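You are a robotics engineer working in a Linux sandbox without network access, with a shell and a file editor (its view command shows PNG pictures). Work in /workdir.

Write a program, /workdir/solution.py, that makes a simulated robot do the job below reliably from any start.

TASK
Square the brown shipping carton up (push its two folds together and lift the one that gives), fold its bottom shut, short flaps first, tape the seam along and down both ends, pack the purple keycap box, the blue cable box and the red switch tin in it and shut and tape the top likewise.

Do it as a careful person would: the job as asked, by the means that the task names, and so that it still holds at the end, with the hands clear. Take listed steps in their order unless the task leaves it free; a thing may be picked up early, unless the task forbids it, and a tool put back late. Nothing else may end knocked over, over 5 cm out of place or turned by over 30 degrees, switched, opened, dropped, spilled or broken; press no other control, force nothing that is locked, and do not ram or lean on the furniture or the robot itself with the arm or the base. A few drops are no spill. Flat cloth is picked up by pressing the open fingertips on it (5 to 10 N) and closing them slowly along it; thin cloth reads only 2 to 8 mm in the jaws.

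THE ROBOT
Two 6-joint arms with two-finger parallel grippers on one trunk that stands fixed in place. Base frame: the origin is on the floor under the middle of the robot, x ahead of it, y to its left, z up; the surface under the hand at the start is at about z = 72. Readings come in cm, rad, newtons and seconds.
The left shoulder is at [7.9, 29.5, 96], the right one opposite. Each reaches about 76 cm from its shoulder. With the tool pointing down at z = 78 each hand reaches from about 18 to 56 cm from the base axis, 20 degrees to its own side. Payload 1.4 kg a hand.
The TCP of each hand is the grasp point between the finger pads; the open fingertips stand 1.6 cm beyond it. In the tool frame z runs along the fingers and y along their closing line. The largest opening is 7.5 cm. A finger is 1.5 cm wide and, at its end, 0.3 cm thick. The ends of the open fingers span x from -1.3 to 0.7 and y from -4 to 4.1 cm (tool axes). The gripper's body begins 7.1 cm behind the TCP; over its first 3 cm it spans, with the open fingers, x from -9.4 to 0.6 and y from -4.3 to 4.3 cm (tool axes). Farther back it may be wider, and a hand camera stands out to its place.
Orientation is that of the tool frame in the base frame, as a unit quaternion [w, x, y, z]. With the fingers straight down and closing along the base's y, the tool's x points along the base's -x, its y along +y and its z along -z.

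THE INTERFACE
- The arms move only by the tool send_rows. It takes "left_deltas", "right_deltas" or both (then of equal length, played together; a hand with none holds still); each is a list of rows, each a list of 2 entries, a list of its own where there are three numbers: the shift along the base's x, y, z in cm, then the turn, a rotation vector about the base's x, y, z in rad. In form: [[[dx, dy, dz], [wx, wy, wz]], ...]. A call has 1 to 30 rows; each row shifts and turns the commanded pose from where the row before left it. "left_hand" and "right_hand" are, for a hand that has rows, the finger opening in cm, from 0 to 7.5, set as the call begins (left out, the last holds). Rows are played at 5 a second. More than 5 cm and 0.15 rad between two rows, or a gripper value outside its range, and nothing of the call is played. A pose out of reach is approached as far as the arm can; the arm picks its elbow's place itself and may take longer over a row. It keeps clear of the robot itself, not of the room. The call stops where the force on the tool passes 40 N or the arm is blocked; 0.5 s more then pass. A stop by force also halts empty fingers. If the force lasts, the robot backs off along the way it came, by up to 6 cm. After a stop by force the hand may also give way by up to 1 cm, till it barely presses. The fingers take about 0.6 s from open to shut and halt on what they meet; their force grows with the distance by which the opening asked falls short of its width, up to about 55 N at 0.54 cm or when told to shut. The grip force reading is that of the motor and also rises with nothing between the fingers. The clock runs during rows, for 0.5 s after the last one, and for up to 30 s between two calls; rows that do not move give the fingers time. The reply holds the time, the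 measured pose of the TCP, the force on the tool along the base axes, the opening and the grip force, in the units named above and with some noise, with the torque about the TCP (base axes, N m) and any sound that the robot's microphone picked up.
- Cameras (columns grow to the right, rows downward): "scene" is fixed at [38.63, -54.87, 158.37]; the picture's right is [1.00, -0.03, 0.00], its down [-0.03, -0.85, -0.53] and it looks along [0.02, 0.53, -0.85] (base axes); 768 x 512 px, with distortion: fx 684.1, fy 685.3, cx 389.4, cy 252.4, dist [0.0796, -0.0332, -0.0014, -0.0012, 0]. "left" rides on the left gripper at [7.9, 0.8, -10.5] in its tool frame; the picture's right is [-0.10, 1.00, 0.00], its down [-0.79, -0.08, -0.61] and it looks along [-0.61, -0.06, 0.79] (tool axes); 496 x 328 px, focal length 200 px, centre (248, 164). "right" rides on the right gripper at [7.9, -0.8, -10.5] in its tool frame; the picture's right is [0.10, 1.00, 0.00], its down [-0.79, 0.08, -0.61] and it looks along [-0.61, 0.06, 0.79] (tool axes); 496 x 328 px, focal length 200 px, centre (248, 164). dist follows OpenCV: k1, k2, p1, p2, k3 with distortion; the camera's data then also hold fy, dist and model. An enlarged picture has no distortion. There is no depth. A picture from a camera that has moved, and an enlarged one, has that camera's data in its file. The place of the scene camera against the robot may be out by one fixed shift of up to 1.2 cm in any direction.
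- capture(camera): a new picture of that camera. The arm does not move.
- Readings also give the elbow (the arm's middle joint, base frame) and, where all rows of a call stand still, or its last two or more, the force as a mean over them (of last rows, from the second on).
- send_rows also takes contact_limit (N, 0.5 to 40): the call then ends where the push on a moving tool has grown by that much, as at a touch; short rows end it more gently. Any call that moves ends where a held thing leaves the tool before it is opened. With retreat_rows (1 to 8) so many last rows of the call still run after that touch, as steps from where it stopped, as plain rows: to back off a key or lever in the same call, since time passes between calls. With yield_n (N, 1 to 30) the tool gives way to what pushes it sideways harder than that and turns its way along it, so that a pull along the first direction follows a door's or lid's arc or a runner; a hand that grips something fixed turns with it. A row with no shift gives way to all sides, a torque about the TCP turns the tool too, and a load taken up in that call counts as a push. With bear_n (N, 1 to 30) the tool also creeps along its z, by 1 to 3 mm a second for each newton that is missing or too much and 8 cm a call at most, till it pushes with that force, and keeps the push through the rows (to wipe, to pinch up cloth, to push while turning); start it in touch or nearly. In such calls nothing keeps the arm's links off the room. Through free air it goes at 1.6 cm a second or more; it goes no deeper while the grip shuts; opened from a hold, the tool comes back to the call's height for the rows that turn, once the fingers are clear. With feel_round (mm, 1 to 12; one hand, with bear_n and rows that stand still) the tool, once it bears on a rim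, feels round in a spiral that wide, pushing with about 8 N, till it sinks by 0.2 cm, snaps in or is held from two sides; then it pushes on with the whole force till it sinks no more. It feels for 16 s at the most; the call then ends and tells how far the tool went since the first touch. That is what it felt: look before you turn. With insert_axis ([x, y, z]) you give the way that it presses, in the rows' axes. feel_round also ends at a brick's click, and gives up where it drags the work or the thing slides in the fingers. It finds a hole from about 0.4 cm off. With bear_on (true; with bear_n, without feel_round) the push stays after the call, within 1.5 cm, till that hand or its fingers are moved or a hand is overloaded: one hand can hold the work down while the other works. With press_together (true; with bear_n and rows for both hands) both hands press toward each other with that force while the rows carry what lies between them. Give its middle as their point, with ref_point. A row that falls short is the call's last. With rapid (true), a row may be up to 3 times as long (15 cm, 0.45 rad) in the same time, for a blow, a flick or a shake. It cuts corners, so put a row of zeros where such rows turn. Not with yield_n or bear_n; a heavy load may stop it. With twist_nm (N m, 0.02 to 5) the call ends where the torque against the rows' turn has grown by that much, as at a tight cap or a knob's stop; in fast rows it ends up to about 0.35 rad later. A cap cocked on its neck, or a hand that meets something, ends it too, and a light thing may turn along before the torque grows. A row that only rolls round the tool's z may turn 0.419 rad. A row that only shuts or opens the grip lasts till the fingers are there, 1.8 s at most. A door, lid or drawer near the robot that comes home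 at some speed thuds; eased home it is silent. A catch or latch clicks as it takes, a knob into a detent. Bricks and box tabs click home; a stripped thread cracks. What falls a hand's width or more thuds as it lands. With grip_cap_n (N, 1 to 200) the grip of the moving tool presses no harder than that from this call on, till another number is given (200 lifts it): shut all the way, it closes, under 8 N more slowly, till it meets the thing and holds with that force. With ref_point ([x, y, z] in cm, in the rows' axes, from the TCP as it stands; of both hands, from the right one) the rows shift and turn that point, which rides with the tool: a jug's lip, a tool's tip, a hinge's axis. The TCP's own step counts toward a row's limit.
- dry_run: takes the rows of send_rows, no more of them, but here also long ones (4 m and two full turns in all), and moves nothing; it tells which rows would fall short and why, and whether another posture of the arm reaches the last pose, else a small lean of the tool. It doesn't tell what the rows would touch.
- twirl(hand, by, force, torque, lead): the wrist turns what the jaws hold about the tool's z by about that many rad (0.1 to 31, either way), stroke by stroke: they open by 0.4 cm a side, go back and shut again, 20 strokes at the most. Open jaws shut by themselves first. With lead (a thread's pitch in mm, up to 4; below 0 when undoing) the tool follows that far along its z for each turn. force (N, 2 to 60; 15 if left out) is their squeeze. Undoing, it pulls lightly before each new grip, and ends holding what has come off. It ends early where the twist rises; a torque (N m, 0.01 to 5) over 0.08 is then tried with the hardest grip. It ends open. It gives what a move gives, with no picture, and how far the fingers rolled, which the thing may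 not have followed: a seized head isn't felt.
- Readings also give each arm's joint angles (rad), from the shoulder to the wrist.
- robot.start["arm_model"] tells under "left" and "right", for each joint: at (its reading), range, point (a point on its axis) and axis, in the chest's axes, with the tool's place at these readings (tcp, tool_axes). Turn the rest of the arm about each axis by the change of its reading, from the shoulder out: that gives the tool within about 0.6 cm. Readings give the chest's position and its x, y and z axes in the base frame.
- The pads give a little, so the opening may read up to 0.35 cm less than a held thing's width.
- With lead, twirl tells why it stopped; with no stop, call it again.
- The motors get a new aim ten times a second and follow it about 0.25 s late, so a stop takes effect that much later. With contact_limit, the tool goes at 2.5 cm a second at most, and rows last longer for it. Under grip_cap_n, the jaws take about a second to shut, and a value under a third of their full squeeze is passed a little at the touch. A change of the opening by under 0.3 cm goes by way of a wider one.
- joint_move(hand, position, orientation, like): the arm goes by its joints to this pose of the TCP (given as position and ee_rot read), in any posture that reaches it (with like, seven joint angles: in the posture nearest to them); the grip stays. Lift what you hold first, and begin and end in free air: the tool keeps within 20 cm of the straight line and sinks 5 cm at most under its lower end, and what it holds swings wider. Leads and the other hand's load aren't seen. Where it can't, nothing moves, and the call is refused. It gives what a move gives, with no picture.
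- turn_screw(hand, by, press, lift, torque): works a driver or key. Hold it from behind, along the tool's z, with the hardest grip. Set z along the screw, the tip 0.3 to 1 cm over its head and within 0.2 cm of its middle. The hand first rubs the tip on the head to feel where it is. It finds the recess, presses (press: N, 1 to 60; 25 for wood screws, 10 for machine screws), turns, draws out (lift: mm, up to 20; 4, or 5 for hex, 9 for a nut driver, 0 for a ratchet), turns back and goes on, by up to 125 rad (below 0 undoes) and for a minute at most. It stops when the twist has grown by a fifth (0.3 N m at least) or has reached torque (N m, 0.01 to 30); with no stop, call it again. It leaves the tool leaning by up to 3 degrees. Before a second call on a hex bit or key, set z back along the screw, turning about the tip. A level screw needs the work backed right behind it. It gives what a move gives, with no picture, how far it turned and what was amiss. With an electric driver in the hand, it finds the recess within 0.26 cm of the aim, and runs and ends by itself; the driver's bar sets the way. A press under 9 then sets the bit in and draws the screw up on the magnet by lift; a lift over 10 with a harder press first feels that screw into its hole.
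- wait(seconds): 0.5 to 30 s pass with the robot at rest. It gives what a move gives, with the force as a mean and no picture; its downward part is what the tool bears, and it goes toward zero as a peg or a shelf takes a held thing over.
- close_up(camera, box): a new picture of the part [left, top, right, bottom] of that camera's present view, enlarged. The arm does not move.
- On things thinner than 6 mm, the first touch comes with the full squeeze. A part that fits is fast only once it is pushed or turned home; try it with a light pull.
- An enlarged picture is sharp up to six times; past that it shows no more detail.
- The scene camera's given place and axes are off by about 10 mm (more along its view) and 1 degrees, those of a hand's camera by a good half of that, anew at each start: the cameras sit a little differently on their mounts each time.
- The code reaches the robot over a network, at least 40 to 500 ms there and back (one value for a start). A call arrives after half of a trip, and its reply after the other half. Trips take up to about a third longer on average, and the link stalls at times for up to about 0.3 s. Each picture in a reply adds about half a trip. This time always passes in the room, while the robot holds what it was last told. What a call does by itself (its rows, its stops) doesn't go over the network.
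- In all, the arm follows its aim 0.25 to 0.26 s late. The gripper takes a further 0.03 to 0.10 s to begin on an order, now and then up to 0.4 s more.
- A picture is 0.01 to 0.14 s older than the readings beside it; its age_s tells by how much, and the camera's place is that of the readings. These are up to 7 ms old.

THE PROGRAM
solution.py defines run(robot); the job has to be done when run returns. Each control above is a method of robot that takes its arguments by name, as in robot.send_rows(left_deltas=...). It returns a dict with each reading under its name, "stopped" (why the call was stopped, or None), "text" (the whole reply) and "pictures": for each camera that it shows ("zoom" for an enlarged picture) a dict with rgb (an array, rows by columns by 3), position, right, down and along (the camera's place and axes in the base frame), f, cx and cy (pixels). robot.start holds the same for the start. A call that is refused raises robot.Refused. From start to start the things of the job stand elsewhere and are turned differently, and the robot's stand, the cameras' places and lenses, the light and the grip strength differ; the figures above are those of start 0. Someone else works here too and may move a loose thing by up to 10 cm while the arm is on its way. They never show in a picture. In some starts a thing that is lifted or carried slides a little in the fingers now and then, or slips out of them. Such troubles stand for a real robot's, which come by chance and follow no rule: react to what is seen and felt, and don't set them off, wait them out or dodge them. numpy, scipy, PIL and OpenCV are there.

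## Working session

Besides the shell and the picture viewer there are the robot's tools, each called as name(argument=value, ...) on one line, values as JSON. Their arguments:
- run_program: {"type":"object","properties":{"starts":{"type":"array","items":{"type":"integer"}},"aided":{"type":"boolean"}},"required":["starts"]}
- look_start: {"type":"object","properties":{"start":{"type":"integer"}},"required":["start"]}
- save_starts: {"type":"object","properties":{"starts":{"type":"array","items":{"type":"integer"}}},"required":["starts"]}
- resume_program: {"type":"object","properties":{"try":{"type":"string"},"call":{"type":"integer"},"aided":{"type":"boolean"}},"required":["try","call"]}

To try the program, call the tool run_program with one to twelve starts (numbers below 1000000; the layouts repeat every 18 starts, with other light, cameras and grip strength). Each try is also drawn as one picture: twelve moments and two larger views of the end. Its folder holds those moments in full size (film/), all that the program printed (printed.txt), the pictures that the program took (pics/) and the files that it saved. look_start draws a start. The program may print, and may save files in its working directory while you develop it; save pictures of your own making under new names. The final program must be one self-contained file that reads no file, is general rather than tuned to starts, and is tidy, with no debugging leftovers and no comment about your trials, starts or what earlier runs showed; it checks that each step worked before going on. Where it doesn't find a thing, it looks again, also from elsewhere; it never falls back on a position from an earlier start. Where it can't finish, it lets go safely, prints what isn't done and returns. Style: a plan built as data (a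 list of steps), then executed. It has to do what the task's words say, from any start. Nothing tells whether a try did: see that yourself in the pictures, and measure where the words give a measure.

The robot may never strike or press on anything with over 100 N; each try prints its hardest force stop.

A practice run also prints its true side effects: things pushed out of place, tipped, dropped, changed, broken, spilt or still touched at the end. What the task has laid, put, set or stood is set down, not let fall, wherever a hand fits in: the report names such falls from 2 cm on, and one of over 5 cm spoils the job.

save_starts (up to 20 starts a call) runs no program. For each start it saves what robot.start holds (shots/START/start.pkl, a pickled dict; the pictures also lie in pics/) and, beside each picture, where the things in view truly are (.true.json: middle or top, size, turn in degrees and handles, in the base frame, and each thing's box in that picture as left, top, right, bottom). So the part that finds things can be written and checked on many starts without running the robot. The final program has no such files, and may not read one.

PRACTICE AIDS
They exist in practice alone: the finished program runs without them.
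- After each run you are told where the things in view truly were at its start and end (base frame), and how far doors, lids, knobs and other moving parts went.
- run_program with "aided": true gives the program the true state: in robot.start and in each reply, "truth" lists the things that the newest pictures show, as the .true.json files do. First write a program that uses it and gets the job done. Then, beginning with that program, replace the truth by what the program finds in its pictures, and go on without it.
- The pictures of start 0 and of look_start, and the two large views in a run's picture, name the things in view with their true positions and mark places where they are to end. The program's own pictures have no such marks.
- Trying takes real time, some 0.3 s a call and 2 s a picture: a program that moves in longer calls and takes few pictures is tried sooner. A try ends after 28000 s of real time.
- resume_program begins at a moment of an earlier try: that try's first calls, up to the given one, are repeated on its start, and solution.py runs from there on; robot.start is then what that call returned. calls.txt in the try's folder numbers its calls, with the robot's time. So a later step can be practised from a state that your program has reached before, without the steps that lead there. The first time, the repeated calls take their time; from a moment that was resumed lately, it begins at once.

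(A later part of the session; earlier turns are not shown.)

```bash
cd /workdir; for s in 22 19; do echo == $s; cut -c1-220 runs/058_start$s/log.txt | sed -n '/STEP 4/,$p'; done; ls runs/058_start22 runs/058_start19
```

```text
== 22
#120 STEP 4 square the carton up
#121 see [ 38.  -18.   73.7] 0 w177 [0. 0. 0. 0.] 1.00 118 T [ 38.3 -18.6  73.5] 0 t0 w178 b 0 0 0? 0? t 0? 0 0? 0?
#126 see [ 37.9 -18.5  73.4] 0 w178 [0. 0. 0. 1.] 0.95 166 T [ 38.3 -18.6  73.5] 0 t0 w178 b 0 0 0 0 t 0? 0 0 0
#131 10 [-0.  11.4 -0.4] [  0.1 -24.5  -0.1] [ 0.2 10.   0.8] 0.16 T [ 38.4 -17.6  73.5] -1 t0 w178 b 0 0 0
#132 18 [-0.  11.2 -0.3] [ -0.3 -24.2   0.8] [ 0.4 17.4  2.6] 0.29 T [ 38.2 -17.6  73.9] -2 t1 w178 b 0 0 0
#133 24 [ 0.  11.1 -0.2] [ -0.3 -23.9   0.8] [ 0.4 23.   2.4] 0.40 T [ 38.1 -17.6  74. ] -2 t0 w174 b 0 0 0
#134 29 [ 0.  11.  -0.2] [ -0.3 -23.8   0.9] [ 0.3 27.2  2.1] 0.47 T [ 38.1 -17.6  74. ] -2 t0 w174 b 0 0 0
#135 (65, 7) 32.365170246891665 [-0.  11.8 -0.3] T [ 38.3 -13.8  79.6] -2 t0 w122 b 0 0 0
#136 (105, 3) 24.561753031717945 [-0.2 11.7 -0.4] T [38.3 -8.5 80.8] -1 t1 w77 b 0 0 0 0 t
#139 T [38.2 -4.4 78.5] 0 t0 w45 b 0 0 0 0 t 0? 0 0 0
#143 see [37.8 -9.2 80.7] 0 w89 [0. 0. 0. 1.] 0.69 122 T [38.2 -9.3 80.8] 0 t0 w87 b 0 0 0 0 t 0 0 0 0?
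#145 see [37.8 -9.3 80.7] 0 w89 [0. 0. 0. 1.] 0.71 121 T [38.2 -9.3 80.8] 0 t0 w87 b 0 0 0 0 t 0 0 0 0?
#145 SAVED 4 11s
#145 STEP 5 stand the carton bottom up
#149 see [37.8 -9.2 80.7] 0 w89 [0. 0. 0. 1.] 0.74 186 T [38.2 -9.3 80.8] 0 t0 w87 b 0 0 0 0 t 0 0 0 0
#152 pinch 0.0 T [43.4 -9.6 80.8] -2 t0 w90 b 0 0 0 0 t 0 0 0 1
#154 70 T [43.4 -9.6 80.8] -2 t0 w90 b 0 0 0 0 t 0 0 0 1
#160 see [44.3 -9.3 85.2] -3 w88 [-0. -1.  2.  0.] 0.20 46 T [43.4 -9.6 80.8] -2 t0 w90 b 0 0 0 0 t 0? 0 0 1
#163 see [38.5 -9.  85.2] -1 w88 [ 0. -9.  5.  2.] 0.49 133 T [43.4 -9.6 80.8] -2 t0 w90 b 0 0 0 0 t 0? 0 0 1
#166 see [45.  -4.9 85.3] 43 w105 [ 3. -0.  0. -3.] 0.35 43 T? [43.4 -9.6 80.8] -2 t0 w90? b 0 0? 0? 0? t 0? 0? 0? 1?
Could not stand the carton bottom up: the carton is not as it should be
#166 TROUBLE #166 the carton is not as it should be [('stand', 1436), ('see_carton', 1126)] T? [43.4 -9.6 80.8] -2 t0 w90? b 0 0? 0? 0? t 0? 0? 0? 1?
#174 see [43.7 -9.3 85.2] 6 w97 [ 1.  0.  0. -0.] 0.32 71 T [43.4 -9.6 80.8] -2 t0 w90 b 0 0 0 0 t 0 0 0 1?
#176 see [42.6 -8.4 85.4] 22 w99 [-0. -6. 10. -2.] 0.37 94 T [43.4 -9.6 80.8] -2 t0 w90 b 0 0 0 0 t 0 0 0 1?
#179 see [44.5 -3.7 85.3] 46 w97 [ 2.  0. -1. -4.] 0.34 44 T? [43.4 -9.6 80.8] -2 t0 w90? b 0 0? 0? 0? t 0? 0? 0? 1?
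Could not stand the carton bottom up: the carton is not as it should be
#179 TROUBLE #179 the carton is not as it should be [('stand', 1424), ('approach', 1140), ('see_carton', 1126)] T? [43.4 -9.6 80.8] -2 t0 w90? b 0 0? 0? 0? t 0? 0? 0? 1?
#188 see [43.5 -9.4 85.2] 5 w97 [ 1.  0.  0. -0.] 0.34 86 T [43.4 -9.6 80.8] -2 t0 w90 b 0 0 0 0 t 0 0 0 1?
#190 see [42.7 -8.4 85.4] 24 w98 [-0. -3.  9. -2.] 0.39 98 T [43.4 -9.6 80.8] -2 t0 w90 b 0 0 0 0 t 0 0 0 1?
#193 see [44.5 -3.8 85.3] 46 w97 [ 1.  0. -0. -4.] 0.34 44 T? [43.4 -9.6 80.8] -2 t0 w90? b 0 0? 0? 0? t 0? 0? 0? 1?
Could not stand the carton bottom up: the carton is not as it should be
#193 TROUBLE #193 the carton is not as it should be [('stand', 1424), ('approach', 1140), ('see_carton', 1126)] T? [43.4 -9.6 80.8] -2 t0 w90? b 0 0? 0? 0? t 0? 0? 0? 1?
== 19
#120 STEP 4 square the carton up
#121 see [ 32.  -17.3  73.6] -2 w177 [-0.  0. -0. -0.] 1.00 63 T? [ 32.  -16.6  73.5] -2 t0 w178 b 0 0 0? 0? t 0 0 0? 0?
#126 see [ 32.  -17.1  73.5] -2 w178 [-0. -0. -0.  0.] 0.95 180 T [ 32.  -16.6  73.5] -2 t0 w178 b 0 0 0 0 t 0 0 0 0?
#130 clamped -0.7097730208542288 0.013261615428064033 [1.7 6.5 0.8] [ -0.8 -22.7   0.7]
#134 see [ 40.5 -14.5  73.3] -5 w179 [-0.  0. -0. -0.] 0.26 65 T [ 32.1 -13.4  73.5] -4 t0 w178 b 0? 0? 0 0 t 0 0 0 0
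#137 see [ 32.2 -13.9  73.5] -4 w177 [-0. -0.  0. -0.] 0.99 215 T [ 32.1 -13.4  73.5] -4 t0 w178 b 0? 0? 0 0 t 0 0 0 0
Could not square the carton up: the flat carton did not go to its place
#137 TROUBLE #137 the flat carton did not go to its place [('square', 1384), ('place_flat', 1353)] T [ 32.1 -13.4  73.5] -4 t0 w178 b 0? 0? 0 0 t 0 0 0 0
#144 see [ 32.2 -14.1  73.8] -4 w176 [ 0. -0. -0. -0.] 1.00 124 T? [ 32.1 -13.4  73.5] -4 t0 w178? b 0? 0? 0? 0? t 0? 0? 0? 0?
#149 see [ 32.1 -13.9  73.5] -4 w177 [ 0. -0. -0.  0.] 0.97 184 T [ 32.1 -13.4  73.5] -4 t0 w178 b 0 0 0 0? t 0 0 0 0
#153 clamped -0.6161539818899939 -0.024197040213891796 [1.4 7.1 0.8] [ -0.2 -22.9   0.7]
#157 see [ 41.9 -11.9  73.3] -5 w179 [-0.  0. -0.  0.] 0.26 61 T [ 32.3 -10.5  73.5] -5 t0 w178 b 0? 0? 0 0 t 0 0 0 0
#160 see [ 32.4 -11.   73.5] -5 w177 [-0. -0.  0. -0.] 0.99 212 T [ 32.3 -10.5  73.5] -5 t0 w178 b 0? 0? 0 0 t 0 0 0 0
Could not square the carton up: the flat carton did not go to its place
#160 TROUBLE #160 the flat carton did not go to its place [('square', 1384), ('place_flat', 1353)] T [ 32.3 -10.5  73.5] -5 t0 w178 b 0? 0? 0 0 t 0 0 0 0
runs/058_start19:
calls.txt
film
film.png
log.txt
pics
printed.txt
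solution.py
state_0.pkl
state_1.pkl
state_2.pkl
state_3.pkl
v001_survey.jpg
v002_survey.jpg
v003_survey.jpg
v004_survey.jpg
v005_fail79.jpg
v006_fail79.jpg
v007_fail79.jpg
v008_c121.jpg
v009_c126.jpg
v010_c126.jpg
v011_c126.jpg
v012_c134.jpg
v013_c134.jpg
v014_c134.jpg
v015_c137.jpg
v016_c137.jpg
v017_c137.jpg
v018_fail137.jpg
v019_fail137.jpg
v020_fail137.jpg
v021_c144.jpg
v022_c149.jpg
v023_c149.jpg
v024_c149.jpg
v025_c157.jpg
v026_c157.jpg
v027_c157.jpg
v028_c160.jpg
v029_c160.jpg
v030_c160.jpg
v031_fail160.jpg
v032_fail160.jpg
v033_fail160.jpg
v034_fail.jpg
v035_fail.jpg
v036_fail.jpg

runs/058_start22:
calls.txt
film
film.png
log.txt
pics
printed.txt
solution.py
state_0.pkl
state_1.pkl
state_2.pkl
state_3.pkl
state_4.pkl
v001_survey.jpg
v002_survey.jpg
v003_survey.jpg
v004_survey.jpg
v005_blue.jpg
v006_blue.jpg
v007_c121.jpg
v008_c126.jpg
v009_c126.jpg
v010_c126.jpg
v011_c143.jpg
v012_c143.jpg
v013_c145.jpg
v014_c145.jpg
v015_c149.jpg
v016_c149.jpg
v017_c149.jpg
v018_c160.jpg
v019_c160.jpg
v020_c160.jpg
v021_c163.jpg
v022_c163.jpg
v023_c163.jpg
v024_c166.jpg
v025_fail166.jpg
v026_fail166.jpg
v027_fail166.jpg
v028_c174.jpg
v029_c174.jpg
v030_c176.jpg
v031_c176.jpg
v032_c179.jpg
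v033_fail179.jpg
v034_fail179.jpg
v035_fail179.jpg
v036_c188.jpg
v037_c188.jpg
v038_c190.jpg
v039_c190.jpg
v040_c193.jpg
v041_fail193.jpg
v042_fail193.jpg
v043_fail193.jpg
v044_fail.jpg
v045_fail.jpg
v046_fail.jpg
```

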